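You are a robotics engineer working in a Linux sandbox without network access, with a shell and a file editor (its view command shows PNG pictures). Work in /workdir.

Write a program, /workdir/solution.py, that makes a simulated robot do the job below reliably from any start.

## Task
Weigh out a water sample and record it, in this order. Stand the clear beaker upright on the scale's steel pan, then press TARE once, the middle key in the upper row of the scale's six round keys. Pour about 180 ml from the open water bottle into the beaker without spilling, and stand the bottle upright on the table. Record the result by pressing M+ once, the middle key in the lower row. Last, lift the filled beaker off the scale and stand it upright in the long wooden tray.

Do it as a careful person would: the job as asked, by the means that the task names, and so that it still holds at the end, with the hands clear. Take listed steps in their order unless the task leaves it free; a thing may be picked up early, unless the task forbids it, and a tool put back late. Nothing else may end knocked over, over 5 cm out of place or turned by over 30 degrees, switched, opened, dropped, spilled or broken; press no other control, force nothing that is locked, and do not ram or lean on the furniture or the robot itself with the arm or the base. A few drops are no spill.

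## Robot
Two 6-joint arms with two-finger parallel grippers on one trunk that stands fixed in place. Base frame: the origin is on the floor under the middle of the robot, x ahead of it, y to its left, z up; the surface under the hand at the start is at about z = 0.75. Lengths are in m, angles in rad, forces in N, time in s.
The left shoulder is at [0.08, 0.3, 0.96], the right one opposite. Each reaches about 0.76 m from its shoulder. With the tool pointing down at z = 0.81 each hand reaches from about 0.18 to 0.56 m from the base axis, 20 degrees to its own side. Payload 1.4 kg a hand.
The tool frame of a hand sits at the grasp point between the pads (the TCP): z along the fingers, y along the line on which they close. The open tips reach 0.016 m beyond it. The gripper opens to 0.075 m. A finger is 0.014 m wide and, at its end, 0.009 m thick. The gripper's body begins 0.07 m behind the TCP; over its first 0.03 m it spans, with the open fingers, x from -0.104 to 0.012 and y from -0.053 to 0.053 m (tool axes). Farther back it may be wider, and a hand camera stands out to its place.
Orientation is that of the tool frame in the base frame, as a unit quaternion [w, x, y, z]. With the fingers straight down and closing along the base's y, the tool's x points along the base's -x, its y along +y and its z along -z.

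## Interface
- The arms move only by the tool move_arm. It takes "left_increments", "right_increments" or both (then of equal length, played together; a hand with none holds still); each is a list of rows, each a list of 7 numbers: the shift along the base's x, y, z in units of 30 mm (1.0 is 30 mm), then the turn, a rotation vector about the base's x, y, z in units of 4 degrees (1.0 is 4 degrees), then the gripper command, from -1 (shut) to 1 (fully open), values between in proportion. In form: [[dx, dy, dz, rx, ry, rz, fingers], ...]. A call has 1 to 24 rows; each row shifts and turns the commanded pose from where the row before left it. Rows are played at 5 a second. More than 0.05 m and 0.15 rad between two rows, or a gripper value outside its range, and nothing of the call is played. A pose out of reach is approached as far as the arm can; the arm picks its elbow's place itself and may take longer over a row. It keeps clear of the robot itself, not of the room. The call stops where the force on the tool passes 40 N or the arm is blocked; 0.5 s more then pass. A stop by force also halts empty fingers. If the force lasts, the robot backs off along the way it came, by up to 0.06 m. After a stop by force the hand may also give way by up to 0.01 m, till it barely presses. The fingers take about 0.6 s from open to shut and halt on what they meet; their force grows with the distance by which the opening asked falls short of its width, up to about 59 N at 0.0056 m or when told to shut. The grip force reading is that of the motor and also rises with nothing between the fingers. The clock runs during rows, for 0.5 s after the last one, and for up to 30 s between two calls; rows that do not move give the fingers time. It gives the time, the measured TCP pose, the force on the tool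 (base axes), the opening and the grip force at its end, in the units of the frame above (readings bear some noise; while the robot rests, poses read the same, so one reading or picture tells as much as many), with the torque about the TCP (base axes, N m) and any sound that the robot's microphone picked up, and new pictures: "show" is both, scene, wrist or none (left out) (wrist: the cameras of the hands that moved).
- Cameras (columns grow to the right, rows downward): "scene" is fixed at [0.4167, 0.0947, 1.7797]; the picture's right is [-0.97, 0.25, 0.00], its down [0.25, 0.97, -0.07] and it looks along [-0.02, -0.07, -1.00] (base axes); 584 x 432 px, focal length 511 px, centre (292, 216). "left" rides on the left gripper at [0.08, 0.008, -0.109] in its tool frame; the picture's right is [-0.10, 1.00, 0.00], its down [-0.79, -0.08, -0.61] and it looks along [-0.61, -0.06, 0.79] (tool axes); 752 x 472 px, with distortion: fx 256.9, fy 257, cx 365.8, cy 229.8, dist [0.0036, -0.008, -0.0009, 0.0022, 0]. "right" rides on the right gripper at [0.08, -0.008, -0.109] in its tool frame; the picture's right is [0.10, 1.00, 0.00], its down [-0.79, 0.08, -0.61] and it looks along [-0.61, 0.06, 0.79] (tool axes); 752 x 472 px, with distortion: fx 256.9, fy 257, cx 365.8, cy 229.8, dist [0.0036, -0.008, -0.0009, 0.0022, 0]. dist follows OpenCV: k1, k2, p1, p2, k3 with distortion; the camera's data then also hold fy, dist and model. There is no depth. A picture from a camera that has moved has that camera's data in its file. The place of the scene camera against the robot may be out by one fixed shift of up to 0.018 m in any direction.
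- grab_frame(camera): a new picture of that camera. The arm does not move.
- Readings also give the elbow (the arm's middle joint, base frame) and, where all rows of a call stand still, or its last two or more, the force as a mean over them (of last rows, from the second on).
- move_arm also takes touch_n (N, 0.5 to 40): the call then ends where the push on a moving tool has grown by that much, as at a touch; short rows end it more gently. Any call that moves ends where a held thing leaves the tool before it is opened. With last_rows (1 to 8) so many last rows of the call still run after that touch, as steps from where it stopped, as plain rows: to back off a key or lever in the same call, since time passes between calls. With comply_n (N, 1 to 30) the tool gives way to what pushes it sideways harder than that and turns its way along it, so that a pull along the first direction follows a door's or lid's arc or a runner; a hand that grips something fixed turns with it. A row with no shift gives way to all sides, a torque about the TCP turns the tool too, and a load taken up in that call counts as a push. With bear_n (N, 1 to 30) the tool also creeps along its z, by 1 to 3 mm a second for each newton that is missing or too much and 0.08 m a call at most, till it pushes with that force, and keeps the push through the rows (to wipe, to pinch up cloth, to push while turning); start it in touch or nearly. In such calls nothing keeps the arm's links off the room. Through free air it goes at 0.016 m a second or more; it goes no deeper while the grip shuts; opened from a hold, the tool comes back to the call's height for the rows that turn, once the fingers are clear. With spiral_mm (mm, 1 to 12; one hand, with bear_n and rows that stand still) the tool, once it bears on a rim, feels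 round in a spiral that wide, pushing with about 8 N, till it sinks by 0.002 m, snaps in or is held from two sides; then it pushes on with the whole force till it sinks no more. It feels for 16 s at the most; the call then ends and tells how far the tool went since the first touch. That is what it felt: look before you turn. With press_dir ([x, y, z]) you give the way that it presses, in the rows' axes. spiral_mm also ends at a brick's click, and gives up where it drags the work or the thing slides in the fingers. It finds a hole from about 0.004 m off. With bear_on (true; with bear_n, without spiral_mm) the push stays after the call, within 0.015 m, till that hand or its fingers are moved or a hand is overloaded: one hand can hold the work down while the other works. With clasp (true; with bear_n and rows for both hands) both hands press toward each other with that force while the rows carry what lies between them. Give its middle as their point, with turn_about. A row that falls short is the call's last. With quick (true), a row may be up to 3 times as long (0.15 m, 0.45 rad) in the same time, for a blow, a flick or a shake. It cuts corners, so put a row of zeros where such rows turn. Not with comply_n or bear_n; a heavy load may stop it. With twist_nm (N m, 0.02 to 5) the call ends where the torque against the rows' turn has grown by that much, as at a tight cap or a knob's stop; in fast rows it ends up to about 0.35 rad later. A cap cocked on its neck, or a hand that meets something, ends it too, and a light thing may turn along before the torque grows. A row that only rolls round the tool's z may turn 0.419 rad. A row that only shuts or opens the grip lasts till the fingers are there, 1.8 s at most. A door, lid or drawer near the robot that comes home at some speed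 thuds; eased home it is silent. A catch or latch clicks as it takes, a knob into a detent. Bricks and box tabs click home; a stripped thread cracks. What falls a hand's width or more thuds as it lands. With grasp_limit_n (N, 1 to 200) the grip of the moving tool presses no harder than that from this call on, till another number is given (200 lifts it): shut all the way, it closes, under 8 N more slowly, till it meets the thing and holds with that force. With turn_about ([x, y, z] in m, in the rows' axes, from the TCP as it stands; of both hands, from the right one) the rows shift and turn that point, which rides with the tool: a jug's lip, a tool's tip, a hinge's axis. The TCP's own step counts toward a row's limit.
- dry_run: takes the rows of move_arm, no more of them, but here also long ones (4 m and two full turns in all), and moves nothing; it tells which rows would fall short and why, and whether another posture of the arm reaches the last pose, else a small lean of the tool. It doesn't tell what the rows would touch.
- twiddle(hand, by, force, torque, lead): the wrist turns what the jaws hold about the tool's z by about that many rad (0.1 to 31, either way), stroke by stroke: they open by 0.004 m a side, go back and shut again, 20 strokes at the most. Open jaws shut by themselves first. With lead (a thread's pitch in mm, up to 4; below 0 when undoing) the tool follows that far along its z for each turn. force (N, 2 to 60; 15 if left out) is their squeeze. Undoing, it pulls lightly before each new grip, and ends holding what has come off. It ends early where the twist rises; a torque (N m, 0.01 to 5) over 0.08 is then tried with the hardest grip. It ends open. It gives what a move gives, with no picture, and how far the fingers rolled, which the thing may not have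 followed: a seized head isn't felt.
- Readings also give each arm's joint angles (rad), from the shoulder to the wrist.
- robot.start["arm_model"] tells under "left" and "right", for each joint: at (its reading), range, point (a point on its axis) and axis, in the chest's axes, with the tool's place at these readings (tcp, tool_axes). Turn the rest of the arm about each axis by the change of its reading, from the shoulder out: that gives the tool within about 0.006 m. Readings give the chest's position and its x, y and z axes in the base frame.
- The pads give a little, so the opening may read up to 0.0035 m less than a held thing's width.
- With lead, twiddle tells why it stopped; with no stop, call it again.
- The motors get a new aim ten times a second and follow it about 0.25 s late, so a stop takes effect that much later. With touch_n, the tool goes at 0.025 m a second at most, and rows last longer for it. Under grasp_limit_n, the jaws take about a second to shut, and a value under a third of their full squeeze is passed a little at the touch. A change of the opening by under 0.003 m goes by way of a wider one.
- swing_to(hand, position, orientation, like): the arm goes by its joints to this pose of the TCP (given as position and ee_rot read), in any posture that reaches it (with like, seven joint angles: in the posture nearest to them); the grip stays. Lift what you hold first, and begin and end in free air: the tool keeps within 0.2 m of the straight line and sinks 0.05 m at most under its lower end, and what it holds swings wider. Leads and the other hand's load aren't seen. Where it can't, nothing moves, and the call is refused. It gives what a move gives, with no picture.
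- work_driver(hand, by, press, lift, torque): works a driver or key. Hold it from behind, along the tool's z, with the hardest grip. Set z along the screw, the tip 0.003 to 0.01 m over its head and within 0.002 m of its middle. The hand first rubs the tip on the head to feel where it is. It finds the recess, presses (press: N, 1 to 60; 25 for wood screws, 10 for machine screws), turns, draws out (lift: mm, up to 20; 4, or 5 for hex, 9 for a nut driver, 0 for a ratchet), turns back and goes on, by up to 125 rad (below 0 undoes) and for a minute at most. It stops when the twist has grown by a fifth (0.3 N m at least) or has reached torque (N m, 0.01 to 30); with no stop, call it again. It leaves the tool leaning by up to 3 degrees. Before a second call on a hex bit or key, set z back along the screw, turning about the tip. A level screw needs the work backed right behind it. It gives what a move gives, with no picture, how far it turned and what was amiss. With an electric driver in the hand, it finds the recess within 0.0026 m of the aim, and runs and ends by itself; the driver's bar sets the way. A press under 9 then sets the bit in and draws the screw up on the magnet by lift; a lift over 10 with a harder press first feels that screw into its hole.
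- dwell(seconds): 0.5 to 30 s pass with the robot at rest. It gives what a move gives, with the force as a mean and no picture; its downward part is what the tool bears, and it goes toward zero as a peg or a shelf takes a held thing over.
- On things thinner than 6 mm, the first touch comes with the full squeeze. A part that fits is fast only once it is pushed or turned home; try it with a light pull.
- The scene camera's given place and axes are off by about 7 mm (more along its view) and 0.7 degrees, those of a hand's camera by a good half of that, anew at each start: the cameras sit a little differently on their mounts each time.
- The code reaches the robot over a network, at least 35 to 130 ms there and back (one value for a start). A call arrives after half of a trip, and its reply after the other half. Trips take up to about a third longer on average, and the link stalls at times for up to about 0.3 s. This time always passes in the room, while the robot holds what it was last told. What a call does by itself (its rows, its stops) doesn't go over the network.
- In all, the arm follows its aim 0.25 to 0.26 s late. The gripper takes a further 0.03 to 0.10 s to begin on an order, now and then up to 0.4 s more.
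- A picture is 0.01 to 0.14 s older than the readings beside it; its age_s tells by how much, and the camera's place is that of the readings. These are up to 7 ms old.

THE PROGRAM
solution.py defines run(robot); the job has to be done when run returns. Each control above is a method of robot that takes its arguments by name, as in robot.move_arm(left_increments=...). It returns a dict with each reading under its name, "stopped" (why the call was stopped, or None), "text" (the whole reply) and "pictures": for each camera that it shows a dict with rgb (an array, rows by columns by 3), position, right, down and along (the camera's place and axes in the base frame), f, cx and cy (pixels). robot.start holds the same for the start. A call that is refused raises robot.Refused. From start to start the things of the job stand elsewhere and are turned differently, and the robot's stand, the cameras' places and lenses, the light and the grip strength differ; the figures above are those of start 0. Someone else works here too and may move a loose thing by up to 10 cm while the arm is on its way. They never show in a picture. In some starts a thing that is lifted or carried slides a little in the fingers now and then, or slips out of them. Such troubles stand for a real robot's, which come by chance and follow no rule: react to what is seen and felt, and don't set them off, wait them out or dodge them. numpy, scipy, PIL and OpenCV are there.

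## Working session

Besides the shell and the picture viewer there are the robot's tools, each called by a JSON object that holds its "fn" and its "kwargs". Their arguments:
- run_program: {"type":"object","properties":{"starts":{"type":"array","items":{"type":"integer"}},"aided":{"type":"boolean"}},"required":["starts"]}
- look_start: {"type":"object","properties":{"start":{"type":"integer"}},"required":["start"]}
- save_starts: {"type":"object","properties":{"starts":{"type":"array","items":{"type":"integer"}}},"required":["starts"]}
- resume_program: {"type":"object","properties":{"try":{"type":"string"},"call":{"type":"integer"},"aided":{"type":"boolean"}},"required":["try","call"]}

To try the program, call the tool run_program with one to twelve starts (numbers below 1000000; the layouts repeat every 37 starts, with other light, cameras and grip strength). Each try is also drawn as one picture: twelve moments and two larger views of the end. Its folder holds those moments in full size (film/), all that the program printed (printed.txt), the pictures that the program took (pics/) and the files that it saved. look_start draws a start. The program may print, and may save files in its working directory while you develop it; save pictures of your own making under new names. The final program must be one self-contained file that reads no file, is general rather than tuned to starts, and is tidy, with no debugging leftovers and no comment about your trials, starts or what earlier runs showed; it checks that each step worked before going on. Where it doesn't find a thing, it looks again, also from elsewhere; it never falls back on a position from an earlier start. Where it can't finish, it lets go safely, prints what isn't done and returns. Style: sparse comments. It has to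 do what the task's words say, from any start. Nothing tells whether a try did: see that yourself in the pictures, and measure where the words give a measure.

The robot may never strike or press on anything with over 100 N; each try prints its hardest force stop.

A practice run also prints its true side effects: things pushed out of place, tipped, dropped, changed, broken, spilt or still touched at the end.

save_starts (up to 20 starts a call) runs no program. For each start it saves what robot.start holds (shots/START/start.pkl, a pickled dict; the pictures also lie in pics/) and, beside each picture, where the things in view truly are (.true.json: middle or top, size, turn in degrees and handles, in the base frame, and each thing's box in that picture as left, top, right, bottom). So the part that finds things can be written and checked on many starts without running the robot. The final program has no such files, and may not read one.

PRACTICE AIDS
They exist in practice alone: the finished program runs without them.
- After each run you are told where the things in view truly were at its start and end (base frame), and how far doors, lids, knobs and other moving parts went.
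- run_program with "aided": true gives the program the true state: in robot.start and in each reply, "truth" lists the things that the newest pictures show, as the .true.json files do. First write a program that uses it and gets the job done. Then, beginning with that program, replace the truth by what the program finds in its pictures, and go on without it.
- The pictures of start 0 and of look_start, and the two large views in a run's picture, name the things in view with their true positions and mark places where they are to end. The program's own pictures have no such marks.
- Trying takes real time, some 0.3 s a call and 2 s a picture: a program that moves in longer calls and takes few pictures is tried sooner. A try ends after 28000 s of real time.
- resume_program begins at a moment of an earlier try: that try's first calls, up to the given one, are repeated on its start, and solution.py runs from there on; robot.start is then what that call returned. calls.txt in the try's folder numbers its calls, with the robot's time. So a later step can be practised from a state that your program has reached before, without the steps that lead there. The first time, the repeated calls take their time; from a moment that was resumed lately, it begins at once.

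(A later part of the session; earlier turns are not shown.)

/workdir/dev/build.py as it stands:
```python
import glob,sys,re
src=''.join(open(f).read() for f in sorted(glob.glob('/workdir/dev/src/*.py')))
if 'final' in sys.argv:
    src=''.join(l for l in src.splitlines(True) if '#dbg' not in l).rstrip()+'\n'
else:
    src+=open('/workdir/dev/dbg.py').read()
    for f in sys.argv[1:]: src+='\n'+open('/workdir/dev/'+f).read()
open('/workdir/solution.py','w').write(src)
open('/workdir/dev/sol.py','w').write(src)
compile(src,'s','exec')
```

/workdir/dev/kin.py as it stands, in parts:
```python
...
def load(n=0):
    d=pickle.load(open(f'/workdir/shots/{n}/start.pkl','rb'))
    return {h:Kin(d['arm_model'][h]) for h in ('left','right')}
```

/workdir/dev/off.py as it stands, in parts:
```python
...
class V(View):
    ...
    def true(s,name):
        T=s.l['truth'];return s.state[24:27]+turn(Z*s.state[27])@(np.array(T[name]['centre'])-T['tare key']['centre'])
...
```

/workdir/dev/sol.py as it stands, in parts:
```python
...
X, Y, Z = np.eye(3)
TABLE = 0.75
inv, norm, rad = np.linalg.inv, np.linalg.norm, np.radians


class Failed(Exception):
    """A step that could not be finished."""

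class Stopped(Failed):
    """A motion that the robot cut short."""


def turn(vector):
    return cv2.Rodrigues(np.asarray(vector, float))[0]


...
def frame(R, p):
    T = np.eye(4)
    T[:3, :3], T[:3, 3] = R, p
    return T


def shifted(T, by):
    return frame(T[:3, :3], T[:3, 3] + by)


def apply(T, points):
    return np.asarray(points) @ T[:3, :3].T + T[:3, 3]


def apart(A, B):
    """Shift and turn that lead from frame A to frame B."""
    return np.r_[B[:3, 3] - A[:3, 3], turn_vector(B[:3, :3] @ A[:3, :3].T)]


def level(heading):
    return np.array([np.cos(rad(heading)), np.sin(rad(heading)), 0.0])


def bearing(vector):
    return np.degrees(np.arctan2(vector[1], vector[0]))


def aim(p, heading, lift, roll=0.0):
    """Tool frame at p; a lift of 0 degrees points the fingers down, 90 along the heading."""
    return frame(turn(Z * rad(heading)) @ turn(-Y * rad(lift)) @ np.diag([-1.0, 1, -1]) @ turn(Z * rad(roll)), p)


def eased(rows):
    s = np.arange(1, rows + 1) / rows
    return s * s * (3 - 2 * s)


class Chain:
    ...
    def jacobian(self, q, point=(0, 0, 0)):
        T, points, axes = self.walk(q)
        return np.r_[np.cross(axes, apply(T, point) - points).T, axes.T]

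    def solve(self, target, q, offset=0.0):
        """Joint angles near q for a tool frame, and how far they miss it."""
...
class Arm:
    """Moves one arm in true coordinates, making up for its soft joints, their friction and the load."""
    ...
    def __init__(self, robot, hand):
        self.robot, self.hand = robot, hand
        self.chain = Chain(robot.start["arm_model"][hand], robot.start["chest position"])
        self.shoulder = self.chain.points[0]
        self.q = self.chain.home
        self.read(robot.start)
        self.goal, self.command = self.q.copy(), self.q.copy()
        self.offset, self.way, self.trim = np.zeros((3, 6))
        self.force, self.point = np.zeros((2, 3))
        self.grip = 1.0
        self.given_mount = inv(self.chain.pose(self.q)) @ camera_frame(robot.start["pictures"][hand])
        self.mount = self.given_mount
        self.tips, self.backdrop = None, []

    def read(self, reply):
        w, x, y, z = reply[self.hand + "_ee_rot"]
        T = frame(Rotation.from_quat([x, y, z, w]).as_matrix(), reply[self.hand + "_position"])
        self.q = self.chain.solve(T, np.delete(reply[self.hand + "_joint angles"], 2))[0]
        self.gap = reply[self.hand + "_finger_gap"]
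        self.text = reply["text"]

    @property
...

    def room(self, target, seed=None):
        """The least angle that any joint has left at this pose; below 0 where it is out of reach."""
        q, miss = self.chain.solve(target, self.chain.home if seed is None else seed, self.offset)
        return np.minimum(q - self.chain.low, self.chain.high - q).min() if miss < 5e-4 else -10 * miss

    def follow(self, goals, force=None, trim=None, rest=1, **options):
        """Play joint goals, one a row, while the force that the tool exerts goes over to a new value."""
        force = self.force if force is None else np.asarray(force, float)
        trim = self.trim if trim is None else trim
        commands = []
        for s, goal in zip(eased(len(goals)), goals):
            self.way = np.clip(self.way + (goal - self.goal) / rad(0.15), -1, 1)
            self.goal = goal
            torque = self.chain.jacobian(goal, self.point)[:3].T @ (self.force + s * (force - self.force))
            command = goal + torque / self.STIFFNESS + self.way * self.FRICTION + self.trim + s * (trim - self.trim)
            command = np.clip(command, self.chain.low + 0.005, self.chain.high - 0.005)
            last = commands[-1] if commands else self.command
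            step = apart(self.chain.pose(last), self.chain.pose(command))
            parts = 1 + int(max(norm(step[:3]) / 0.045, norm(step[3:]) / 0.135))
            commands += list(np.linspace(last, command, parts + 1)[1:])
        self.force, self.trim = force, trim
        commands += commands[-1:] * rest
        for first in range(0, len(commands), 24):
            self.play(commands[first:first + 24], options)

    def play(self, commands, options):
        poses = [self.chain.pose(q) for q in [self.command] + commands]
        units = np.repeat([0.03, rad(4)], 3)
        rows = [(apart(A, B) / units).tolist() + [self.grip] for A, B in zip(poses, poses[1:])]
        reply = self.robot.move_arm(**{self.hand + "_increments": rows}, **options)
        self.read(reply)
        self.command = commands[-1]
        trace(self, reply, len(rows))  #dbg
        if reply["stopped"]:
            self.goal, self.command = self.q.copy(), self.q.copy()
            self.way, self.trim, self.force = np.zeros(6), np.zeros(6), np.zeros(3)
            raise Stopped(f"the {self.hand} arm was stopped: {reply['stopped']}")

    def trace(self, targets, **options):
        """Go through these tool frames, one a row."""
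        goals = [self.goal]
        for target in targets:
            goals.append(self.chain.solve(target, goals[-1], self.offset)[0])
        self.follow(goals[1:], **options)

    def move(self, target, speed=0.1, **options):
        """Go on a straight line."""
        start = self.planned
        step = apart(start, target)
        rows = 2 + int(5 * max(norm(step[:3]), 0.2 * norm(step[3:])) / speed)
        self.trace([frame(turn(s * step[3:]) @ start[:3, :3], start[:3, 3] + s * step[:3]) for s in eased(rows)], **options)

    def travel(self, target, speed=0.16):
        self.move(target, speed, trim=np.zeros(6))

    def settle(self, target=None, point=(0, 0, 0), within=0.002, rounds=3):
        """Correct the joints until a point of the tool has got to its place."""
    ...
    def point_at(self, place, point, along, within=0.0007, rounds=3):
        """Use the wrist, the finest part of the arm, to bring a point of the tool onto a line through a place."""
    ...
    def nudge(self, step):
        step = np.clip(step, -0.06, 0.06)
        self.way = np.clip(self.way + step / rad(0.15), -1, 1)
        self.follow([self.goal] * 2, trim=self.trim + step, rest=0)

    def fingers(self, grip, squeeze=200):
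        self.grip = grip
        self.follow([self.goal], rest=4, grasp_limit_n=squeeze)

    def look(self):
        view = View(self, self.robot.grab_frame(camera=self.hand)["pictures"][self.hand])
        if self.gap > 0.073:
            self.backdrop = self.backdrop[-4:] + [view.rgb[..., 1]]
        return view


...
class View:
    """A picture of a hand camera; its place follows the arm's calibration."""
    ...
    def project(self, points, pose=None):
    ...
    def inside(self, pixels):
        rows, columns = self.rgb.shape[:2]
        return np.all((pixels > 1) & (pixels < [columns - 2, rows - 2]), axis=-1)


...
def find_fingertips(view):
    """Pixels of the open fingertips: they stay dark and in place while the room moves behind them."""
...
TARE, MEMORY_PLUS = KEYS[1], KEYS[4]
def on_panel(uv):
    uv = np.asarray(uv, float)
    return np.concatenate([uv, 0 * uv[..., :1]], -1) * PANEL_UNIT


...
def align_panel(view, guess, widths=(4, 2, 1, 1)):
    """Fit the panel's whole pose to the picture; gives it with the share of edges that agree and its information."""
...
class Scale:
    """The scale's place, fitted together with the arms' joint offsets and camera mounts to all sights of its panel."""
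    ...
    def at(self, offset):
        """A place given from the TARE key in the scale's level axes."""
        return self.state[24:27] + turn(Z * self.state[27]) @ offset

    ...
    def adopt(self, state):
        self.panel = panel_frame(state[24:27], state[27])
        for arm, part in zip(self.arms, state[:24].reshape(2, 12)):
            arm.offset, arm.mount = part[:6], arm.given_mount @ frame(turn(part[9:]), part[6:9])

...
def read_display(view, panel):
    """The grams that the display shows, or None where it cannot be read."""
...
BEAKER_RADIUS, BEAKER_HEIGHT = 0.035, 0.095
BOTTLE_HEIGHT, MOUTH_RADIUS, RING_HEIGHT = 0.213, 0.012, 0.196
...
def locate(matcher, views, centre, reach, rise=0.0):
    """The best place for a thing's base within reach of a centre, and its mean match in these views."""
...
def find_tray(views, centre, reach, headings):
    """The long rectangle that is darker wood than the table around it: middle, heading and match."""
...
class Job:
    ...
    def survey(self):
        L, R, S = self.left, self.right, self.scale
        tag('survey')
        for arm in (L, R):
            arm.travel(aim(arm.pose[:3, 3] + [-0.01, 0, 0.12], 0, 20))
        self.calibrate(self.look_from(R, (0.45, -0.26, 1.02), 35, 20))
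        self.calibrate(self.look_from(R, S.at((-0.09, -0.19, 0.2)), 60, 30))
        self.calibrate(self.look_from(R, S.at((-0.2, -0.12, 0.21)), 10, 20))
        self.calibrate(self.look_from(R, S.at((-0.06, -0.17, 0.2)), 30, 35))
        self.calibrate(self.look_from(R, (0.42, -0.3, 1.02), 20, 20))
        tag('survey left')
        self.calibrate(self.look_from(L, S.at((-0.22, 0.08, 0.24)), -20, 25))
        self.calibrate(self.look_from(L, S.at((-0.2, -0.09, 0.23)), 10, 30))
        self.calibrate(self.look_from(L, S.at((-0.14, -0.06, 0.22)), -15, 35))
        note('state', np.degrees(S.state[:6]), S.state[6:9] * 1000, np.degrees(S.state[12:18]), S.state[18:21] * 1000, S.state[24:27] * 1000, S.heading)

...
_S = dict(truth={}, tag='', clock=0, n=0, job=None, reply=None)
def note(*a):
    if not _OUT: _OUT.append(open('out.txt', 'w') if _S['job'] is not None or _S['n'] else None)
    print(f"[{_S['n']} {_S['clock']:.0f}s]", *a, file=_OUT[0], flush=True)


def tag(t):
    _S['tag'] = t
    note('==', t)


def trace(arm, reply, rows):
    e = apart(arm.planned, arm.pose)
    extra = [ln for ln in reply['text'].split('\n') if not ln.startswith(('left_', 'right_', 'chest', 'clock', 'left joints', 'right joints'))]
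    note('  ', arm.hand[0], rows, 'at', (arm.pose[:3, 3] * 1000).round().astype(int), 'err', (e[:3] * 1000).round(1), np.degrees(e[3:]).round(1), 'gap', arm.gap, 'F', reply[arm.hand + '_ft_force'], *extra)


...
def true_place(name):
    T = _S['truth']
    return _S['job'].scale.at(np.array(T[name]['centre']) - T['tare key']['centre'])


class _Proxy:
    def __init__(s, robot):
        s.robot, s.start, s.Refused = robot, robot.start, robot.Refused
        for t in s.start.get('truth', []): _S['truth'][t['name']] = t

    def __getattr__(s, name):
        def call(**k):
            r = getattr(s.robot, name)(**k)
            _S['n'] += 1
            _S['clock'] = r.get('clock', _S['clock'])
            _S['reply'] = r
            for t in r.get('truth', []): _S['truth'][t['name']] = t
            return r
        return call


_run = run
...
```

```bash
cd /workdir/dev; cp src/90_job.py e6_oldjob.py; python - <<'EOF'
p='src/10_arm.py';s=open(p).read()
s=s.replace('''class Stopped(Failed):
    """A motion that the robot cut short."""
''','''class Setback(Failed):
    """A mishap after which the step can be begun again."""
''')
s=s.replace('raise Stopped(','raise Setback(')
s=s.replace('''        return np.minimum(q - self.chain.low, self.chain.high - q).min() if miss < 5e-4 else -10 * miss
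''','''        eye = apply(self.chain.pose(q), self.given_mount[:3, 3])
        miss = max(miss, min(BODY_FRONT - eye[0], BODY_TOP - eye[2]))
        return np.minimum(q - self.chain.low, self.chain.high - q).min() if miss < 5e-4 else -10 * miss

    def pick(self, plans, margin=0.12):
        """The first plan, a list of tool frames, that leaves the joints this much room, else the roomiest."""
        tried = []
        for plan in plans:
            tried.append((min(self.room(T) for T in plan), plan))
            if tried[-1][0] >= margin:
                return plan
        room, plan = max(tried, key=lambda t: t[0])
        note('little room', round(room, 2))  #dbg
        if room < -0.05:
            raise Failed(f"the place is out of the {self.hand} arm's reach")
        return plan
''')
s=s.replace('''    def room(self, target, seed=None):
        """The least angle that any joint has left at this pose; below 0 where it is out of reach."""
        q, miss = self.chain.solve(target, self.chain.home if seed is None else seed, self.offset)
''','''    def room(self, target):
        """The least angle that any joint has left at this pose; below 0 where it is out of reach."""
        q, miss = self.chain.solve(target, self.chain.home, self.offset)
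''')
s=s.replace('TABLE = 0.75\n','TABLE = 0.75\nBODY_FRONT, BODY_TOP = 0.205, 0.88\n')
s=s.replace('''        self.tips, self.backdrop = None, []
''','''        self.tips, self.backdrop = None, []
        self.held, self.clicks = None, 0
''')
s=s.replace('''        self.text = reply["text"]
''','')
s=s.replace('''        self.command = commands[-1]
        trace(''','''        self.command = commands[-1]
        self.clicks += sum(line.count("click") for line in reply["text"].splitlines() if "heard" in line)
        trace(''')
s=s.replace('''            torque = self.chain.jacobian(goal, self.point)[:3].T @ (self.force + s * (force - self.force))
            command = goal + torque / self.STIFFNESS + self.way * self.FRICTION + self.trim + s * (trim - self.trim)
''','''            command = goal + self.sag(self.force + s * (force - self.force)) + self.way * self.FRICTION
            command += self.trim + s * (trim - self.trim)
''')
s=s.replace('''    def follow(self, goals,''','''    def sag(self, force):
        return self.chain.jacobian(self.goal, self.point)[:3].T @ force / self.STIFFNESS

    def follow(self, goals,''')
s=s.replace('''        step = np.clip(step, -0.06, 0.06)
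        self.way = np.clip(self.way + step / rad(0.15), -1, 1)
        self.follow([self.goal] * 2, trim=self.trim + step, rest=0)
''','''        """Turn the joints a little, first taking up what is left of their friction."""
        step = np.clip(step, -0.06, 0.06)
        way = np.clip(step / rad(0.15), -1, 1)
        strain = np.sign(step) * (self.command - self.q - self.sag(self.force))
        slack = way * np.clip(self.FRICTION - strain, 0, 2 * self.FRICTION)
        before, self.way = self.way, np.clip(self.way + 2 * way, -1, 1)
        self.trim = self.trim - (self.way - before) * self.FRICTION
        self.follow([self.goal] * 2, trim=self.trim + step + slack, rest=0)
''')
open(p,'w').write(s)
EOF
cat > src/90_job.py <<'EOF'
# Places in the scale's level axes, from the TARE key.
PAN, PAN_HALF = np.array([-0.062, 0.130, 0.036]), np.array([0.107, 0.096])
PARK = np.array([-0.032, 0.331, -0.071])
SIGHTS = {"right": [(-0.13, -0.23, 55, 35), (-0.2, -0.12, 45, 30), (-0.2, -0.16, 5, 30), (-0.25, -0.36, 15, 20)],
          "left": [(-0.26, -0.05, 15, 35), (-0.26, -0.11, -15, 35), (-0.28, -0.06, -35, 25)]}
WATCH = np.array([-0.07, -0.1, 0.165])

ABOVE_ALL = TABLE + 0.265
PRESS_POINT = np.array([0.005, 0.001, 0.016])
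SAMPLE, GRAM = 180, 0.00981
ATTEMPTS = 5


class Thing:
    """A round thing, and the stages of a hand's way to it: distance, height over its base and lift."""

    def __init__(self, name, matcher, least_match, width, weight, squeeze, grip_height, stages):
        self.name, self.matcher, self.least_match = name, matcher, least_match
        self.width, self.weight, self.squeeze, self.grip_height, self.stages = width, weight, squeeze, grip_height, stages
        self.place = self.in_hand = None

    def grasp(self, base, heading, lift):
        return aim(base + 0.003 * level(heading) + self.grip_height * Z, heading, lift)

    def held_at(self, base, heading):
        return frame(turn(Z * rad(heading)), base) @ inv(self.in_hand)


def heading_of(T):
    return bearing(T[:3, 1]) - 90


def lift_of(T):
    return np.degrees(np.arccos(-T[2, 2]))


def nearest_first(values, wanted):
    return sorted(values, key=lambda value: abs(value - wanted))


class Job:
    def __init__(self, robot):
        _S['job'] = self  #dbg
        self.robot = robot
        self.left, self.right = Arm(robot, "left"), Arm(robot, "right")
        self.scale = Scale((self.left, self.right))
        self.beaker = Thing("beaker", beaker_match, 0.3, 0.0685, 1.0, 35, 0.075,
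                            [(0.13, 0.22, 30), (0.075, 0.14, 45), (0.07, 0.087, 90), (0.05, 0.079, 90)])
        self.bottle = Thing("bottle", bottle_match, 0.18, 0.058, 4.3, 200, 0.09,
                            [(0.16, 0.265, 40), (0.1, 0.25, 50), (0.08, 0.17, 60), (0.05, 0.1, 90)])
        self.tray = None
        self.grams = 0
        for arm in self.scale.arms:
            arm.backdrop = [View(arm, robot.start["pictures"][arm.hand]).rgb[..., 1]]

    # Looking

    @property
    def floor(self):
        return self.scale.at(PARK)[2]

    def look_from(self, arm, place, heading, lift):
        arm.travel(arm.pick([aim(place, heading, l)] for l in nearest_first(range(10, 81, 5), lift))[0])
        return arm.look()

    def calibrate(self, view):
        if view.arm.tips is None:
            tips = find_fingertips(view)
            view.arm.tips = None if tips is None else (view, tips)
        return self.scale.see(view)

    def tour(self, arm):
        views = []
        for x, y, heading, lift in SIGHTS[arm.hand]:
            place = (*self.scale.at((x, y, 0))[:2], ABOVE_ALL)
            views.append(self.look_from(arm, place, self.scale.heading + heading, lift))
            self.calibrate(views[-1])
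        return views

    def survey(self):
        tag('survey')  #dbg
        for arm in self.scale.arms:
            arm.travel(aim((*arm.pose[:2, 3], ABOVE_ALL), 0, 20))
        for x, y, heading in ((0.45, -0.2, 50), (0.42, -0.1, 25), (0.5, -0.25, 70), (0.42, -0.25, 5), (0.42, -0.25, -30)):
            views = [self.look_from(self.right, (x, y, ABOVE_ALL), heading, 35)]
            if self.calibrate(views[0]) is not None:
                break
        else:
            raise Failed("the scale was not found")
        views += self.tour(self.right)
        tag('survey left')  #dbg
        views += self.tour(self.left)
        note('state', np.degrees(self.scale.state[:6]), self.scale.state[6:9] * 1000, np.degrees(self.scale.state[12:18]), self.scale.state[18:21] * 1000, self.scale.state[24:27] * 1000, self.scale.heading)  #dbg
        self.search(self.bottle, views)
        self.search(self.beaker, views)

    def search(self, thing, views):
        """Look for a thing all over the table and the pan."""
        table = np.r_[self.scale.at((-0.06, -0.02, 0))[:2], self.floor]
        found = [locate(thing.matcher, views, *area) for area in ((table, (0.27, 0.42)), (self.scale.at(PAN), PAN_HALF))]
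        thing.place, match = max(found, key=lambda f: f[1])
        report(thing, thing.place, match, 'search')  #dbg

    def follow_up(self, thing, view, wide):
        """Find a thing again near its last place; gives how far it is from there."""
        place, match = locate(thing.matcher, [view], thing.place, (0.12, 0.12) if wide else (0.02, 0.02), 0 if wide else 0.008)
        report(thing, place, match, 'wide' if wide else 'near')  #dbg
        if match < thing.least_match:
            raise Setback(f"the {thing.name} is not where it was")
        moved, thing.place = norm(place - thing.place), place
        return moved

    def watch(self):
        """Turn the right camera on the display and the pan; gives the picture and the panel's frame in it."""
        self.right.grip = -1
        for shift in (0, 0.03, -0.03):
            view = self.look_from(self.right, self.scale.at(WATCH + shift * X), self.scale.heading + 65, 50)
            panel = self.scale.see(view)
            if panel is not None:
                return view, panel
        raise Failed("the scale's panel cannot be seen")

    def weigh(self, panel):
        """The display's reading, once it is steady."""
        readings = []
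        for _ in range(8):
            readings.append(read_display(self.right.look(), panel))
            if len(readings) > 1 and None not in readings[-2:] and abs(readings[-1] - readings[-2]) <= 1:
                return readings[-1]
            self.robot.dwell(seconds=0.6)
        raise Failed("the display cannot be read")

    def on_pan(self, place):
        return np.all(np.abs(place - self.scale.at(PAN)) < (*PAN_HALF - BEAKER_RADIUS, 0.02))

    # Handling

    def stage(self, arm, thing, heading, distance, height, lift):
        """A tool frame on the way to a thing from which the camera sees its base."""
        def plans():
            for l in nearest_first(range(20, 81, 5), lift):
                eye = apply(aim(height * Z, 0, l), arm.mount[:3, 3])
                away = max(distance, eye[0] + eye[2] * np.tan(rad(l + 1))) if height > 0.12 and l < 65 else distance
                yield [aim(thing.place + height * Z - away * level(heading), heading, l)]
        return arm.pick(plans(), 0.08)[0]

    def grasp(self, arm, thing, plans, first_stage=0):
        """Go to a thing in stages, looking at each, and close the fingers on it."""
        arm.grip, number = 1.0, first_stage
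        for _ in range(3 * len(thing.stages)):
            target = arm.pick(plans(thing.place), 0.15)[0] if number <= max(first_stage, 2) else target
            heading, lift = heading_of(target), lift_of(target)
            distance, height, tilt = thing.stages[number]
            tag(f'{thing.name} stage {number}')  #dbg
            pose = self.stage(arm, thing, heading, distance, height, min(tilt, lift))
            if number < 2:
                arm.travel(pose)
            else:
                arm.move(pose, 0.07)
                arm.settle(within=0.005, rounds=1)
            moved = self.follow_up(thing, arm.look(), number < 2)
            if number >= 2 and moved > 0.019:
                raise Setback(f"the {thing.name} has moved")
            number += moved < 0.03
            if number == len(thing.stages):
                break
        else:
            raise Setback(f"the {thing.name} keeps moving")
        tag(f'{thing.name} in')  #dbg
        target, ahead = thing.grasp(thing.place, heading, lift), level(heading)
        arm.move(shifted(target, -0.038 * ahead), 0.04)
        arm.point_at(target[:3, 3], (0, 0, 0.01), ahead, within=0.0015, rounds=2)
        arm.move(target, 0.04)
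        arm.look()  #dbg
        arm.fingers(-1, thing.squeeze)
        if abs(arm.gap - thing.width) > 0.004:
            raise Setback(f"the fingers did not close round the {thing.name}")
        across = arm.pose[:3, 1]
        thing.place = thing.place - across * (across @ (thing.place - arm.pose[:3, 3]))
        thing.in_hand = inv(arm.pose) @ frame(turn(Z * rad(heading)), thing.place)
        arm.held, arm.point = thing, apply(thing.in_hand, 0.8 * thing.grip_height * Z)
        tell(arm, thing)  #dbg

    def check_hold(self, arm):
        if abs(arm.gap - arm.held.width) > 0.004:
            raise Setback(f"the {arm.held.name} has slipped")

    def lift(self, arm):
        thing = arm.held
        tag(f'{thing.name} lift')  #dbg
        arm.move(thing.held_at(thing.place + 0.025 * Z, heading_of(arm.planned)), 0.03, force=thing.weight * Z)
        tell(arm, thing)  #dbg
        self.check_hold(arm)

    def carry(self, arm, base, heading=None, speed=0.09):
        arm.move(arm.held.held_at(base, bearing(base - arm.shoulder) if heading is None else heading), speed)
        tell(arm, arm.held)  #dbg
        self.check_hold(arm)

    def over_pan(self, place):
        return np.r_[place[:2], self.scale.at(PAN)[2] + 0.035]

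    def set_down(self, arm, base):
        """Lower the held thing until its weight is off the arm, and open the fingers."""
        thing, heading = arm.held, heading_of(arm.planned)
        tag(f'{thing.name} down')  #dbg
        arm.move(thing.held_at(base + 0.02 * Z, heading), 0.06)
        arm.settle(within=0.004, rounds=2)
        tell(arm, thing)  #dbg
        arm.move(thing.held_at(base - 0.002 * Z, heading), 0.02)
        arm.follow([arm.goal] * 8, force=-1.2 * Z)
        thing.place = np.r_[(arm.pose @ thing.in_hand)[:2, 3], base[2]]
        tell(arm, thing)  #dbg
        arm.relax()
        arm.fingers(1)
        arm.held = None

    def withdraw(self, arm):
        tag('withdraw')  #dbg
        T = arm.planned
        back = -level(heading_of(T))
        if T[2, 3] < ABOVE_ALL - 0.02:
            arm.move(shifted(T, 0.045 * back + 0.025 * Z), 0.05)
            place = (*(T[:3, 3] + 0.08 * back)[:2], ABOVE_ALL)
            arm.travel(arm.pick([aim(place, heading_of(T), l)] for l in nearest_first(range(20, 81, 5), 50))[0], 0.12)

    def persist(self, step, arm, thing):
        """Do a step; after a setback, free the hand, find the thing anew and begin again."""
        for attempt in range(ATTEMPTS):
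            try:
                return step()
            except Setback as setback:
                print(f"{setback}; trying again")
                note('SETBACK', setback)  #dbg
                self.let_go(arm)
                self.search(thing, self.tour(arm))
        raise Failed(f"the {thing.name} could not be handled")

    def let_go(self, arm):
        thing = arm.held
        if thing and arm.gap > 0.015:
            arm.move(thing.held_at(np.r_[thing.place[:2], (arm.pose @ thing.in_hand)[2, 3]], heading_of(arm.planned)), 0.06)
            self.set_down(arm, thing.place)
        arm.held = None
        arm.relax()
        arm.fingers(1)
        self.withdraw(arm)

    # The steps

    def bottle_plans(self, lifts):
        def plans(place):
            for lift in lifts:
                for heading in (0, -15, -30, -45, -60):
                    grasp = self.bottle.grasp(place, heading, lift)
                    yield [grasp, aim(place + 0.1 * Z - 0.05 * level(heading), heading, lift - 5)]
        return plans

    def beaker_plans(self, goal):
        def plans(place):
            for lift in (55, 60, 65, 70, 75):
                yield [self.beaker.grasp(base, bearing(base - self.right.shoulder), lift)
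                       for base in (place, self.over_pan(place), goal, self.over_pan(goal))]
        return plans

    def park_bottle(self):
        park = self.scale.at(PARK)
        self.carry(self.left, self.over_pan(park), self.scale.heading)
        self.set_down(self.left, park)

    def clear_way(self):
        """Move the bottle from before the scale to its side, and hold it there ready for pouring."""
        arm, bottle = self.left, self.bottle
        if bottle.place[1] < self.scale.at(PARK)[1] - 0.04:
            self.grasp(arm, bottle, self.bottle_plans((75, 70, 65)))
            self.lift(arm)
            self.carry(arm, self.over_pan(bottle.place), heading_of(arm.planned))
            self.park_bottle()
            self.grasp(arm, bottle, self.bottle_plans((80, 75)), len(bottle.stages) - 1)
        else:
            self.grasp(arm, bottle, self.bottle_plans((80, 75)))

    def load_scale(self):
        arm, beaker = self.right, self.beaker
        if not self.on_pan(beaker.place):
            spot = self.scale.at(PAN + (-0.04, -0.035, 0))
            self.grasp(arm, beaker, self.beaker_plans(spot))
            self.lift(arm)
            self.carry(arm, self.over_pan(beaker.place))
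            self.carry(arm, self.over_pan(spot))
            self.set_down(arm, spot)
            self.withdraw(arm)
        tag('check pan')  #dbg
        view, panel = self.watch()
        self.follow_up(beaker, view, False)
        if not self.on_pan(beaker.place) or self.weigh(panel) < 20:
            raise Setback("the beaker does not stand on the pan")

    def press(self, key):
        """Press a key until it clicks, steering the fingertip by the camera."""
        arm, normal = self.right, self.scale.panel[:3, 2]
        tag('press')  #dbg
        place = apply(self.scale.panel, on_panel(key))

        def tip_at(T, point):
            return frame(T[:3, :3], point - T[:3, :3] @ PRESS_POINT)

        turns = [aim(place, self.scale.heading + 70 - 30 * s, 55 + 15 * s, -40 * s) for s in np.linspace(0, 1, 9)]
        T = arm.pick(([tip_at(T, place + gap * normal) for gap in (0, 0.04)] for T in turns), 0.22)[0]
        clear = shifted(T, 0.07 * normal - 0.02 * T[:3, 2])
        arm.travel(clear)
        arm.move(shifted(T, 0.03 * normal))
        arm.clicks, gap = 0, 0.016
        for _ in range(7):
            view = arm.look()
            panel = self.scale.see(view)
            if panel is None or arm.clicks:
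                break
            place = apply(panel, on_panel(key))
            off = apply(inv(panel), apply(arm.pose, PRESS_POINT)) - on_panel(key)
            note('tip', off * 1000, keys())  #dbg
            if norm(off[:2]) < 0.0015 and off[2] < 0.013:
                break
            arm.move(tip_at(T, place + gap * normal), 0.02)
            arm.point_at(place, PRESS_POINT, normal)
            gap = 0.01
        if panel is not None and norm(off[:2]) < 0.003 and not arm.clicks:
            arm.point = PRESS_POINT
            arm.move(shifted(arm.planned, (0.003 - off[2]) * normal), 0.008)
            for force in (1, 2, 3, 4.5, 6):
                tip_report(self, key)  #dbg
                clicked = arm.clicks
                arm.follow([arm.goal] * 2, force=-force * normal)
                if clicked:
                    break
            tip_report(self, key)  #dbg
        arm.move(shifted(arm.planned, 0.02 * normal), 0.04, force=np.zeros(3))
        arm.move(clear)
        note('clicks', arm.clicks)  #dbg
        return arm.clicks > 0

    def tare(self):
        for _ in range(3):
            clicked = self.press(TARE)
            if abs(self.weigh(self.watch()[1])) <= 1:
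                return
            if clicked:
                break
        raise Failed("the display did not go to zero")

    def pour_pose(self, tilt):
        heading = self.scale.heading
        R = turn(level(heading) * rad(tilt)) @ turn(Z * rad(heading))
        over = np.interp(tilt, (45, 65, 75), (0.085, 0.032, 0.025))
        lip = self.beaker.place + (BEAKER_HEIGHT + over) * Z + 0.012 * level(heading + 90)
        return frame(R, lip - R @ [0, -MOUTH_RADIUS, BOTTLE_HEIGHT]) @ inv(self.bottle.in_hand)

    def tip(self, start, end, rate):
        rows = max(2, round(5 * abs(end - start) / rate))
        self.left.point = apply(self.bottle.in_hand, (0, 0, 0.072 + 0.025 * (end / 90) ** 3))
        self.left.trace([self.pour_pose(start + s * (end - start)) for s in eased(rows)], rest=0,
                        force=(self.bottle.weight - self.grams * GRAM) * Z)

    def pour(self):
        arm, bottle = self.left, self.bottle
        if arm.held is None:
            self.grasp(arm, bottle, self.bottle_plans((80, 75)))
        view, panel = self.watch()
        self.lift(arm)
        self.carry(arm, self.over_pan(bottle.place) + 0.005 * Z, self.scale.heading)
        tag('tilt')  #dbg
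        self.follow_up(self.beaker, self.right.look(), False)
        self.beaker.place[2] = self.scale.at(PAN)[2]
        arm.move(self.pour_pose(45), 0.06)
        arm.settle(within=0.004, rounds=2)
        tell(arm, bottle)  #dbg
        self.right.look()  #dbg
        self.tip(45, 58, 8)
        tilt, before = 58, 0
        tag('pour')  #dbg
        while tilt < 100:
            reading = read_display(self.right.look(), panel)
            before, self.grams = self.grams, self.grams if reading is None else reading
            pour_report(self, tilt)  #dbg
            flow = self.grams - before
            if self.grams + 0.7 * flow >= SAMPLE - 1:
                break
            step = 2 if self.grams < 3 else 1.5 if self.grams + 3 * flow < 120 else 0.4 * (self.grams + 4 * flow < SAMPLE)
            self.tip(tilt, tilt + step, 10)
            tilt += step
        tag('untilt')  #dbg
        self.tip(tilt, 65, 25)
        self.grams = self.weigh(panel)
        note('poured', self.grams)  #dbg
        self.tip(65, 45, 15)
        bottle.weight -= self.grams * GRAM
        self.beaker.weight += self.grams * GRAM
        self.park_bottle()
        self.withdraw(arm)
        self.follow_up(bottle, arm.look(), False)

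    def record(self):
        if not any(self.press(MEMORY_PLUS) for _ in range(3)):
            raise Failed("M+ did not click")
        self.follow_up(self.beaker, self.watch()[0], True)

    def unload_scale(self):
        arm, beaker = self.right, self.beaker
        tag('tray')  #dbg
        arm.grip = 1.0
        views = [self.look_from(arm, (*self.scale.at((x, y, 0))[:2], ABOVE_ALL), heading, 20)
                 for x, y, heading in ((-0.22, -0.2, -20), (-0.25, -0.32, 15))]
        spot, heading, match = find_tray(views[-1:], self.scale.at((-0.1, -0.25, 0)), (0.2, 0.15), range(0, 180, 5))
        spot, heading, match = find_tray(views, spot, (0.02, 0.02), range(heading - 4, heading + 5))
        tray_report(spot, heading, match)  #dbg
        self.look_from(self.left, (*self.scale.at((-0.22, 0.04, 0))[:2], ABOVE_ALL), -55, 30)
        self.left.travel(aim((0.38, 0.3, ABOVE_ALL), 0, 30))
        self.grasp(arm, beaker, self.beaker_plans(spot))
        self.lift(arm)
        self.carry(arm, self.over_pan(beaker.place))
        self.carry(arm, np.r_[spot[:2], spot[2] + 0.14])
        self.look_from(self.left, (*self.scale.at((-0.22, 0.04, 0))[:2], ABOVE_ALL), -55, 30)
        self.carry(arm, spot + 0.04 * Z)
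        self.left.look()
        self.set_down(arm, spot)
        self.withdraw(arm)
        self.follow_up(beaker, arm.look(), False)
        self.left.look()

    def steps(self):
        return [("find the things", self.survey),
                ("move the bottle aside", lambda: self.persist(self.clear_way, self.left, self.bottle)),
                ("stand the beaker on the pan", lambda: self.persist(self.load_scale, self.right, self.beaker)),
                ("press TARE", self.tare),
                ("pour the sample and stand the bottle on the table", self.pour),
                ("press M+", self.record),
                ("stand the beaker in the tray", lambda: self.persist(self.unload_scale, self.right, self.beaker))]


def run(robot):
    job = Job(robot)
    steps = job.steps()
    for number, (_, step) in enumerate(steps):
        try:
            step()
        except (Failed, robot.Refused) as reason:
            note('FAILED', reason, _tb.format_exc())  #dbg
            print(f"Stopped because {reason}. Not done: " + "; ".join(name for name, _ in steps[number:]))
            return
    print(f"Done: {job.grams} g of water weighed out and recorded.")
EOF
python - <<'EOF'
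p='/workdir/dev/src/10_arm.py';s=open(p).read()
s=s.replace('''    def fingers(self''','''    def relax(self):
        """Stop pushing and stay where the arm has got to."""
        self.goal, self.way = self.q.copy(), np.zeros(6)
        self.follow([self.goal] * 3, force=np.zeros(3), trim=np.zeros(6))

    def fingers(self''')
open(p,'w').write(s)
p='/workdir/dev/dbg.py';s=open(p).read()
s=s.replace('''class _Proxy''','''_NAMES = dict(beaker='lab beaker', bottle='water bottle')
_HALF = dict(beaker=0.047, bottle=0.106)


def true_base(thing):
    return true_place(_NAMES[thing.name]) - _HALF[thing.name] * Z


def report(thing, place, match, what):
    T = _S['truth']
    e = ((place - true_base(thing)) * 1000).round(1) if 'tare key' in T and _NAMES[thing.name] in T else ''
    note('FOUND', thing.name, what, (place * 1000).round(), 'match', round(match, 2), 'error', e)


def tell(arm, thing):
    if not _S['truth']: return
    arm.look()
    t = _S['truth'][_NAMES[thing.name]]
    mid = apply(thing.in_hand, _HALF[thing.name] * Z)
    note('HELD', thing.name, (true_base(thing) * 1000).round(), 'tilt', t.get('tilt'), 'slide in tool', ((apply(inv(arm.pose), true_place(_NAMES[thing.name])) - mid) * 1000).round(1), 'fresh' if _NAMES[thing.name] in [t['name'] for t in _S['reply'].get('truth', [])] else 'stale')


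def keys():
    return {k: t['now'] for k, t in _S['truth'].items() if k.endswith('key') and t.get('now', 0) > 0.00005}


def tip_report(job, key):
    view = job.right.look()
    T = align_panel(view, job.scale.panel, (2, 1))[0]
    note('tip', (apply(inv(T), apply(view.tool, PRESS_POINT)) - on_panel(key)) * 1000, keys(), 'clicks', job.right.clicks)


def pour_report(job, tilt):
    t = _S['truth'].get('water bottle')
    extra = ''
    if t:
        mid = apply(job.left.pose @ job.bottle.in_hand, 0.106 * Z)
        extra = (t.get('tilt'), ((true_place('water bottle') - mid) * 1000).round(1), {k: v for k, v in _S['truth']['lab beaker'].items() if k not in ('name', 'centre', 'tilt', 'yaw', 'size', 'foot_top_z', 'box')})
    note('POUR', round(_S['clock'], 2), 'tilt', round(tilt, 1), 'grams', job.grams, *extra)


def tray_report(spot, heading, match):
    T = _S['truth']
    e = (((spot - true_place('wooden weight tray')) * 1000).round(1), T['wooden weight tray']['yaw']) if 'wooden weight tray' in T else ''
    note('TRAY', (spot * 1000).round(), heading, 'match', round(match, 2), 'error', *e)


class _Proxy''')
open(p,'w').write(s)
EOF
python build.py && cat > fake.py <<'EOF'
# kinematic stand-in for a quick check of the motion plan
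import sol,pickle,json,glob,sys,numpy as np,io,contextlib
from sol import *
NAMES=dict(beaker='lab beaker',bottle='water bottle')
class Fake:
    class Refused(Exception): pass
    def __init__(f,s):
        f.start=pickle.load(open(f'../shots/{s}/start.pkl','rb'))
        f.T0={t['name']:t for g in glob.glob(f'../shots/{s}/pics/*.true.json') for t in json.load(open(g))['things']}
        f.r=dict(f.start);f.calls=f.pics=0
    def move_arm(f,**k):
        f.calls+=1;j=sol._S['job'];f.r['text']=''
        for b in j.scale.arms:
            h=b.hand;rows=k.get(h+'_increments',[])
            for r in rows:
                r=np.array(r);assert norm(r[:3])*.03<.05 and norm(r[3:6])*rad(4)<.15
            if not rows: continue
            T=b.chain.pose(b.goal);x,y,z,w=Rotation.from_matrix(T[:3,:3]).as_quat()
            th=j.bottle if h=='left' else j.beaker
            f.r.update({h+'_position':T[:3,3],h+'_ee_rot':[w,x,y,z],h+'_joint angles':np.insert(b.goal,2,0),h+'_finger_gap':.075 if b.grip>0 else th.width})
            if sol._S['tag']=='press' and norm(b.force)>1.5: f.r['text']='heard: click'
        return dict(f.r)
    def dwell(f,**k): return dict(f.r)
    def grab_frame(f,camera):
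        f.pics+=1
        b=getattr(sol._S['job'],camera);p=dict(f.start['pictures'][camera]);C=b.chain.pose(b.q)@b.given_mount
        p.update(position=C[:3,3],right=C[:3,0],down=C[:3,1],along=C[:3,2]);return dict(pictures={camera:p})
def see(self,view):
    self.state[24:27]=F.T0['tare key']['centre'];self.adopt(self.state);return self.panel
Scale.see=see
def search(self,thing,views): thing.place=np.r_[F.T0[NAMES[thing.name]]['centre'][:2]+SHIFT[thing.name],TABLE]
Job.search=search
def loc(matcher,views,centre,reach,rise=0):
    v=views[0];j=sol._S['job'];hs=(0,.095) if matcher is beaker_match else (.059,.106)
    px=v.project(centre+np.outer(hs,Z))
    if not v.inside(px).all(): print(' ',sol._S['tag'],'not in view',px[:,1].round())
    return centre.copy(),1
sol.locate=loc
sol.find_tray=lambda *a:(np.r_[F.T0['wooden weight tray']['centre'][:2],.756],int(F.T0['wooden weight tray']['yaw']),1)
sol.find_fingertips=lambda v:None
def disp(view,panel):
    j=sol._S['job'];t=sol._S['tag']
    if t=='check pan': return 98
    if j.left.held is None or t=='press': return 0
    tilt=np.degrees(np.arccos((j.left.pose@j.bottle.in_hand)[2,2]));F.g=max(F.g,np.interp(tilt,(66,80,90),(0,70,200)));return int(F.g)
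sol.read_display=disp
for n in('tip_report','pour_report','tray_report','report','trace','keep','tell'): setattr(sol,n,lambda *a:None)
sol.note=lambda *a: print(' ',sol._S['tag'],*a) if a[0] in('little room','SETBACK','FAILED') else None
old=Arm.trace
def tr(self,targets,**k):
    old(self,targets,**k);m=norm(apart(self.planned,targets[-1])[:3]);r=np.minimum(self.goal-self.chain.low,self.chain.high-self.goal)
    if m>.001 or r.min()<.07: print(' ',sol._S['tag'],self.hand,'miss',round(m,3),'room',r.round(2))
Arm.trace=tr
rng=np.random.default_rng(0)
for s in [int(a) for a in sys.argv[1].split(',')] if sys.argv[1]!='all' else range(37):
    F=Fake(s);F.g=0;SHIFT={k:rng.uniform(-1,1,2)*float(sys.argv[2]) if len(sys.argv)>2 else np.zeros(2) for k in NAMES}
    print('start',s,*([np.add(F.T0[n]['centre'][:2],SHIFT[k]) for k,n in NAMES.items()] if len(sys.argv)>2 else []))
    with contextlib.redirect_stdout(io.StringIO()) as o: sol._run(F)
    print(''.join(l for l in o.getvalue().splitlines(True) if not l.startswith('Done')),end='')
print(F.calls,F.pics)
EOF
time python fake.py 0,26,15,35
```

```text
start 0
  withdraw not in view [-11.  42.]
  withdraw not in view [-66.  37.]
start 26
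  withdraw not in view [-10.  42.]
  withdraw not in view [-68.  36.]
start 15
  withdraw not in view [-8. 44.]
  withdraw not in view [-65.  38.]
start 35
  withdraw not in view [-8. 44.]
  withdraw not in view [-67.  36.]
147 83
real	0m23.215s
user	0m21.677s
sys	0m0.431s
```

```bash
cd /workdir/dev; python - <<'EOF'
p='src/90_job.py';s=open(p).read()
s=s.replace('''        self.withdraw(arm)
        self.follow_up(bottle, arm.look(), False)
''','''        self.withdraw(arm)
        self.inspect(arm, bottle)
''')
s=s.replace('''        self.withdraw(arm)
        self.follow_up(beaker, arm.look(), False)
''','''        self.withdraw(arm)
        self.inspect(arm, beaker)
''')
s=s.replace('''    def persist(self''','''    def inspect(self, arm, thing):
        """Check from above that a thing stands where it was left."""
        arm.travel(self.stage(arm, thing, heading_of(arm.planned), *thing.stages[0]))
        self.follow_up(thing, arm.look(), False)

    def persist(self''')
open(p,'w').write(s)
EOF
python build.py; time python fake.py all | grep -B1 '^ ' | head -60
```

```text
start 9
  bottle in left miss 0.0 room [2.19 1.61 0.18 0.05 1.24 1.98]
real	3m5.282s
user	2m59.386s
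sys	0m1.001s
```

{"fn": "run_program", "kwargs": {"starts": [0,33,15], "aided": true}}

```text
start 0: the program ran to its end; ended at 204 s after 120 calls; force stops 0; side effects: none; picture: runs/009_start0/film.png
truly, at the start (base frame, m): lab beaker middle [0.518, -0.06, 0.797], turned 116.0 degrees; weighing surface top [0.588, 0.177, 0.857], turned 0.0 degrees; tare key middle [0.65, 0.047, 0.821], slid to -0.0 (shut 0.0, open 0.001); water bottle middle [0.397, 0.014, 0.856], turned 96.0 degrees; work table top [0.807, -0.2, 0.75], turned 0.0 degrees; memory plus key middle [0.645, 0.032, 0.809], slid to -0.0 (shut 0.0, open 0.001); weight tray top [0.54, -0.21, 0.756], turned 0.0 degrees; steel weighing bowl middle [0.45, -0.35, 0.774], turned 0.0 degrees; scale power switch middle [0.47, 0.141, 0.805], turned to 12.0 degrees (shut -12.0, open 12.0); wooden weight tray middle [0.54, -0.21, 0.758], turned 0.0 degrees; steel scale pan middle [0.588, 0.177, 0.851], turned 0.0 degrees; bench scale middle [0.588, 0.151, 0.802], turned 0.0 degrees; ballast tub middle [0.528, -0.512, 0.793], turned 28.0 degrees; nut middle [0.703, -0.337, 0.758], turned 13.0 degrees; nut middle [0.713, -0.351, 0.758], turned 31.0 degrees; soup spoon middle [0.625, -0.55, 0.759], turned 79.0 degrees
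truly, at the end (base frame, m): lab beaker middle [0.518, -0.06, 0.797], turned 116.0 degrees; weighing surface top [0.588, 0.177, 0.857], turned 0.0 degrees; tare key middle [0.65, 0.047, 0.821], slid to -0.0 (shut 0.0, open 0.001); water bottle middle [0.397, 0.014, 0.856], turned 96.0 degrees; work table top [0.807, -0.2, 0.75], turned 0.0 degrees; weight tray top [0.54, -0.21, 0.756], turned 0.0 degrees; steel weighing bowl middle [0.45, -0.35, 0.774], turned 0.0 degrees; scale power switch middle [0.47, 0.141, 0.805], turned to 12.0 degrees (shut -12.0, open 12.0); wooden weight tray middle [0.54, -0.21, 0.758], turned 0.0 degrees; zero key middle [0.632, 0.047, 0.821], slid to -0.0 (shut 0.0, open 0.001); pieces key middle [0.627, 0.032, 0.809], slid to -0.0 (shut 0.0, open 0.001); steel scale pan middle [0.588, 0.177, 0.851], turned 0.0 degrees; ballast tub middle [0.528, -0.512, 0.793], turned 28.0 degrees; bench scale middle [0.588, 0.151, 0.802], turned 0.0 degrees; unit key middle [0.668, 0.047, 0.821], slid to -0.0 (shut 0.0, open 0.001); cal key middle [0.663, 0.032, 0.809], slid to -0.0 (shut 0.0, open 0.001)
truly, parts that move: tare key slides from 0 (shut) to 1 (open) mm: -0 at the start, -0 to -0 on the way, -0 at the end; memory plus key slides from 0 (shut) to 1 (open) mm: -0 at the start, -0 to -0 on the way, -0 at the end; scale power switch turns from -12 (shut) to 12 (open) degrees: 12 at the start, 12 to 12 on the way, 12 at the end; zero key slides from 0 (shut) to 1 (open) mm: -0 at the start, -0 to -0 on the way, -0 at the end; pieces key slides from 0 (shut) to 1 (open) mm: -0 at the start, -0 to -0 on the way, -0 at the end; cal key slides from 0 (shut) to 1 (open) mm: -0 at the start, -0 to -0 on the way, -0 at the end; unit key slides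 from 0 (shut) to 1 (open) mm: -0 at the start, -0 to -0 on the way, -0 at the end
the bottle has moved; trying again
the bottle has moved; trying again
the bottle keeps moving; trying again
the bottle has moved; trying again
the bottle has moved; trying again
Stopped because the bottle could not be handled. Not done: move the bottle aside; stand the beaker on the pan; press TARE; pour the sample and stand the bottle on the table; press M+; stand the beaker in the tray

start 33: the program ran to its end; ended at 185 s after 111 calls; force stops 0; side effects: none; picture: runs/009_start33/film.png
truly, at the start (base frame, m): lab beaker middle [0.722, -0.052, 0.797], turned 17.0 degrees; weighing surface top [0.588, 0.177, 0.857], turned 0.0 degrees; tare key middle [0.65, 0.047, 0.821], slid to -0.0 (shut 0.0, open 0.001); water bottle middle [0.379, -0.084, 0.856], turned -168.0 degrees; work table top [0.807, -0.2, 0.75], turned 0.0 degrees; memory plus key middle [0.645, 0.032, 0.809], slid to -0.0 (shut 0.0, open 0.001); weight tray top [0.599, -0.175, 0.756], turned -90.0 degrees; steel weighing bowl middle [0.45, -0.35, 0.774], turned 0.0 degrees; scale power switch middle [0.47, 0.141, 0.805], turned to 12.0 degrees (shut -12.0, open 12.0); steel scale pan middle [0.588, 0.177, 0.851], turned 0.0 degrees; bench scale middle [0.588, 0.151, 0.802], turned 0.0 degrees; wooden weight tray middle [0.599, -0.175, 0.758], turned -90.0 degrees; ballast tub middle [0.528, -0.512, 0.793], turned 28.0 degrees; nut middle [0.703, -0.337, 0.758], turned 13.0 degrees; nut middle [0.713, -0.351, 0.758], turned 31.0 degrees; soup spoon middle [0.625, -0.55, 0.759], turned 79.0 degrees
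truly, at the end (base frame, m): lab beaker middle [0.722, -0.052, 0.797], turned 17.0 degrees; weighing surface top [0.588, 0.177, 0.857], turned 0.0 degrees; tare key middle [0.65, 0.047, 0.821], slid to -0.0 (shut 0.0, open 0.001); water bottle middle [0.379, -0.084, 0.856], turned -168.0 degrees; memory plus key middle [0.645, 0.032, 0.809], slid to -0.0 (shut 0.0, open 0.001); weight tray top [0.599, -0.175, 0.756], turned -90.0 degrees; steel weighing bowl middle [0.45, -0.35, 0.774], turned 0.0 degrees; scale power switch middle [0.47, 0.141, 0.805], turned to 12.0 degrees (shut -12.0, open 12.0); ballast tub middle [0.528, -0.512, 0.793], turned 28.0 degrees; wooden weight tray middle [0.599, -0.175, 0.758], turned -90.0 degrees; pieces key middle [0.627, 0.032, 0.809], slid to -0.0 (shut 0.0, open 0.001); zero key middle [0.632, 0.047, 0.821], slid to -0.0 (shut 0.0, open 0.001); nut middle [0.703, -0.337, 0.758], turned 13.0 degrees; steel scale pan middle [0.588, 0.177, 0.851], turned 0.0 degrees; soup spoon middle [0.625, -0.55, 0.759], turned 79.0 degrees; nut middle [0.713, -0.351, 0.758], turned 31.0 degrees
truly, parts that move: tare key slides from 0 (shut) to 1 (open) mm: -0 at the start, -0 to -0 on the way, -0 at the end; memory plus key slides from 0 (shut) to 1 (open) mm: -0 at the start, -0 to -0 on the way, -0 at the end; scale power switch turns from -12 (shut) to 12 (open) degrees: 12 at the start, 12 to 12 on the way, 12 at the end; zero key slides from 0 (shut) to 1 (open) mm: -0 at the start, -0 to -0 on the way, -0 at the end; pieces key slides from 0 (shut) to 1 (open) mm: -0 at the start, -0 to -0 on the way, -0 at the end; cal key slides from 0 (shut) to 1 (open) mm: -0 at the start, -0 to -0 on the way, -0 at the end; unit key slides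 from 0 (shut) to 1 (open) mm: -0 at the start, -0 to -0 on the way, -0 at the end
the bottle has moved; trying again
the fingers did not close round the bottle; trying again
the fingers did not close round the bottle; trying again
the bottle is not where it was; trying again
the bottle is not where it was; trying again
Stopped because the bottle could not be handled. Not done: move the bottle aside; stand the beaker on the pan; press TARE; pour the sample and stand the bottle on the table; press M+; stand the beaker in the tray

start 15: the program ran to its end; ended at 162 s after 92 calls; force stops 0; side effects: water broken; picture: runs/009_start15/film.png
truly, at the start (base frame, m): lab beaker middle [0.706, -0.011, 0.797], turned 32.0 degrees; weighing surface top [0.638, 0.227, 0.857], turned 0.0 degrees; tare key middle [0.7, 0.097, 0.821], slid to -0.0 (shut 0.0, open 0.001); water bottle middle [0.435, 0.111, 0.856], turned 76.0 degrees; memory plus key middle [0.695, 0.082, 0.809], slid to -0.0 (shut 0.0, open 0.001); weight tray top [0.59, -0.16, 0.756], turned 0.0 degrees; steel weighing bowl middle [0.5, -0.3, 0.774], turned 0.0 degrees; scale power switch middle [0.52, 0.191, 0.805], turned to 12.0 degrees (shut -12.0, open 12.0); steel scale pan middle [0.638, 0.227, 0.851], turned 0.0 degrees; ballast tub middle [0.578, -0.462, 0.793], turned 28.0 degrees; wooden weight tray middle [0.59, -0.16, 0.758], turned 0.0 degrees; bench scale middle [0.638, 0.201, 0.802], turned 0.0 degrees; soup spoon middle [0.675, -0.5, 0.759], turned 79.0 degrees; zero key middle [0.682, 0.097, 0.821], slid to -0.0 (shut 0.0, open 0.001); pieces key middle [0.677, 0.082, 0.809], slid to -0.0 (shut 0.0, open 0.001); nut middle [0.753, -0.287, 0.758], turned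 13.0 degrees
truly, at the end (base frame, m): lab beaker middle [0.706, -0.011, 0.797], turned 32.0 degrees; weighing surface top [0.638, 0.227, 0.857], turned 0.0 degrees; water bottle middle [0.436, 0.11, 0.856], turned 76.0 degrees; work table top [0.857, -0.15, 0.75], turned 0.0 degrees; weight tray top [0.59, -0.16, 0.756], turned 0.0 degrees; steel weighing bowl middle [0.5, -0.3, 0.774], turned 0.0 degrees; wooden weight tray middle [0.59, -0.16, 0.758], turned 0.0 degrees; ballast tub middle [0.578, -0.462, 0.793], turned 28.0 degrees; scale power switch middle [0.52, 0.191, 0.805], turned to 12.0 degrees (shut -12.0, open 12.0); nut middle [0.753, -0.287, 0.758], turned 13.0 degrees; soup spoon middle [0.675, -0.5, 0.759], turned 79.0 degrees; nut middle [0.763, -0.301, 0.758], turned 31.0 degrees; nut middle [0.772, -0.296, 0.766], turned 17.0 degrees; jar lid middle [0.785, -0.415, 0.834], turned -35.0 degrees; steel scale pan middle [0.638, 0.227, 0.851], turned 0.0 degrees; yellow sample dish middle [0.77, -0.29, 0.763], turned 0.0 degrees
truly, parts that move: tare key slides from 0 (shut) to 1 (open) mm: -0 at the start, -0 to -0 on the way, -0 at the end; memory plus key slides from 0 (shut) to 1 (open) mm: -0 at the start, -0 to -0 on the way, -0 at the end; scale power switch turns from -12 (shut) to 12 (open) degrees: 12 at the start, 12 to 12 on the way, 12 at the end; zero key slides from 0 (shut) to 1 (open) mm: -0 at the start, -0 to -0 on the way, -0 at the end; pieces key slides from 0 (shut) to 1 (open) mm: -0 at the start, -0 to -0 on the way, -0 at the end; unit key slides from 0 (shut) to 1 (open) mm: -0 at the start, -0 to -0 on the way, -0 at the end; weight case lid turns from 0 (shut) to 105 (open) degrees: -0 at the start, -0 to -0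 on the way, -0 at the end; cal key slides from 0 (shut) to 1 (open) mm: -0 at the start, -0 to -0 on the way, -0 at the end
the fingers did not close round the bottle; trying again
the fingers did not close round the bottle; trying again
the fingers did not close round the bottle; trying again
Stopped because the place is out of the left arm's reach. Not done: move the bottle aside; stand the beaker on the pan; press TARE; pour the sample and stand the bottle on the table; press M+; stand the beaker in the tray
```

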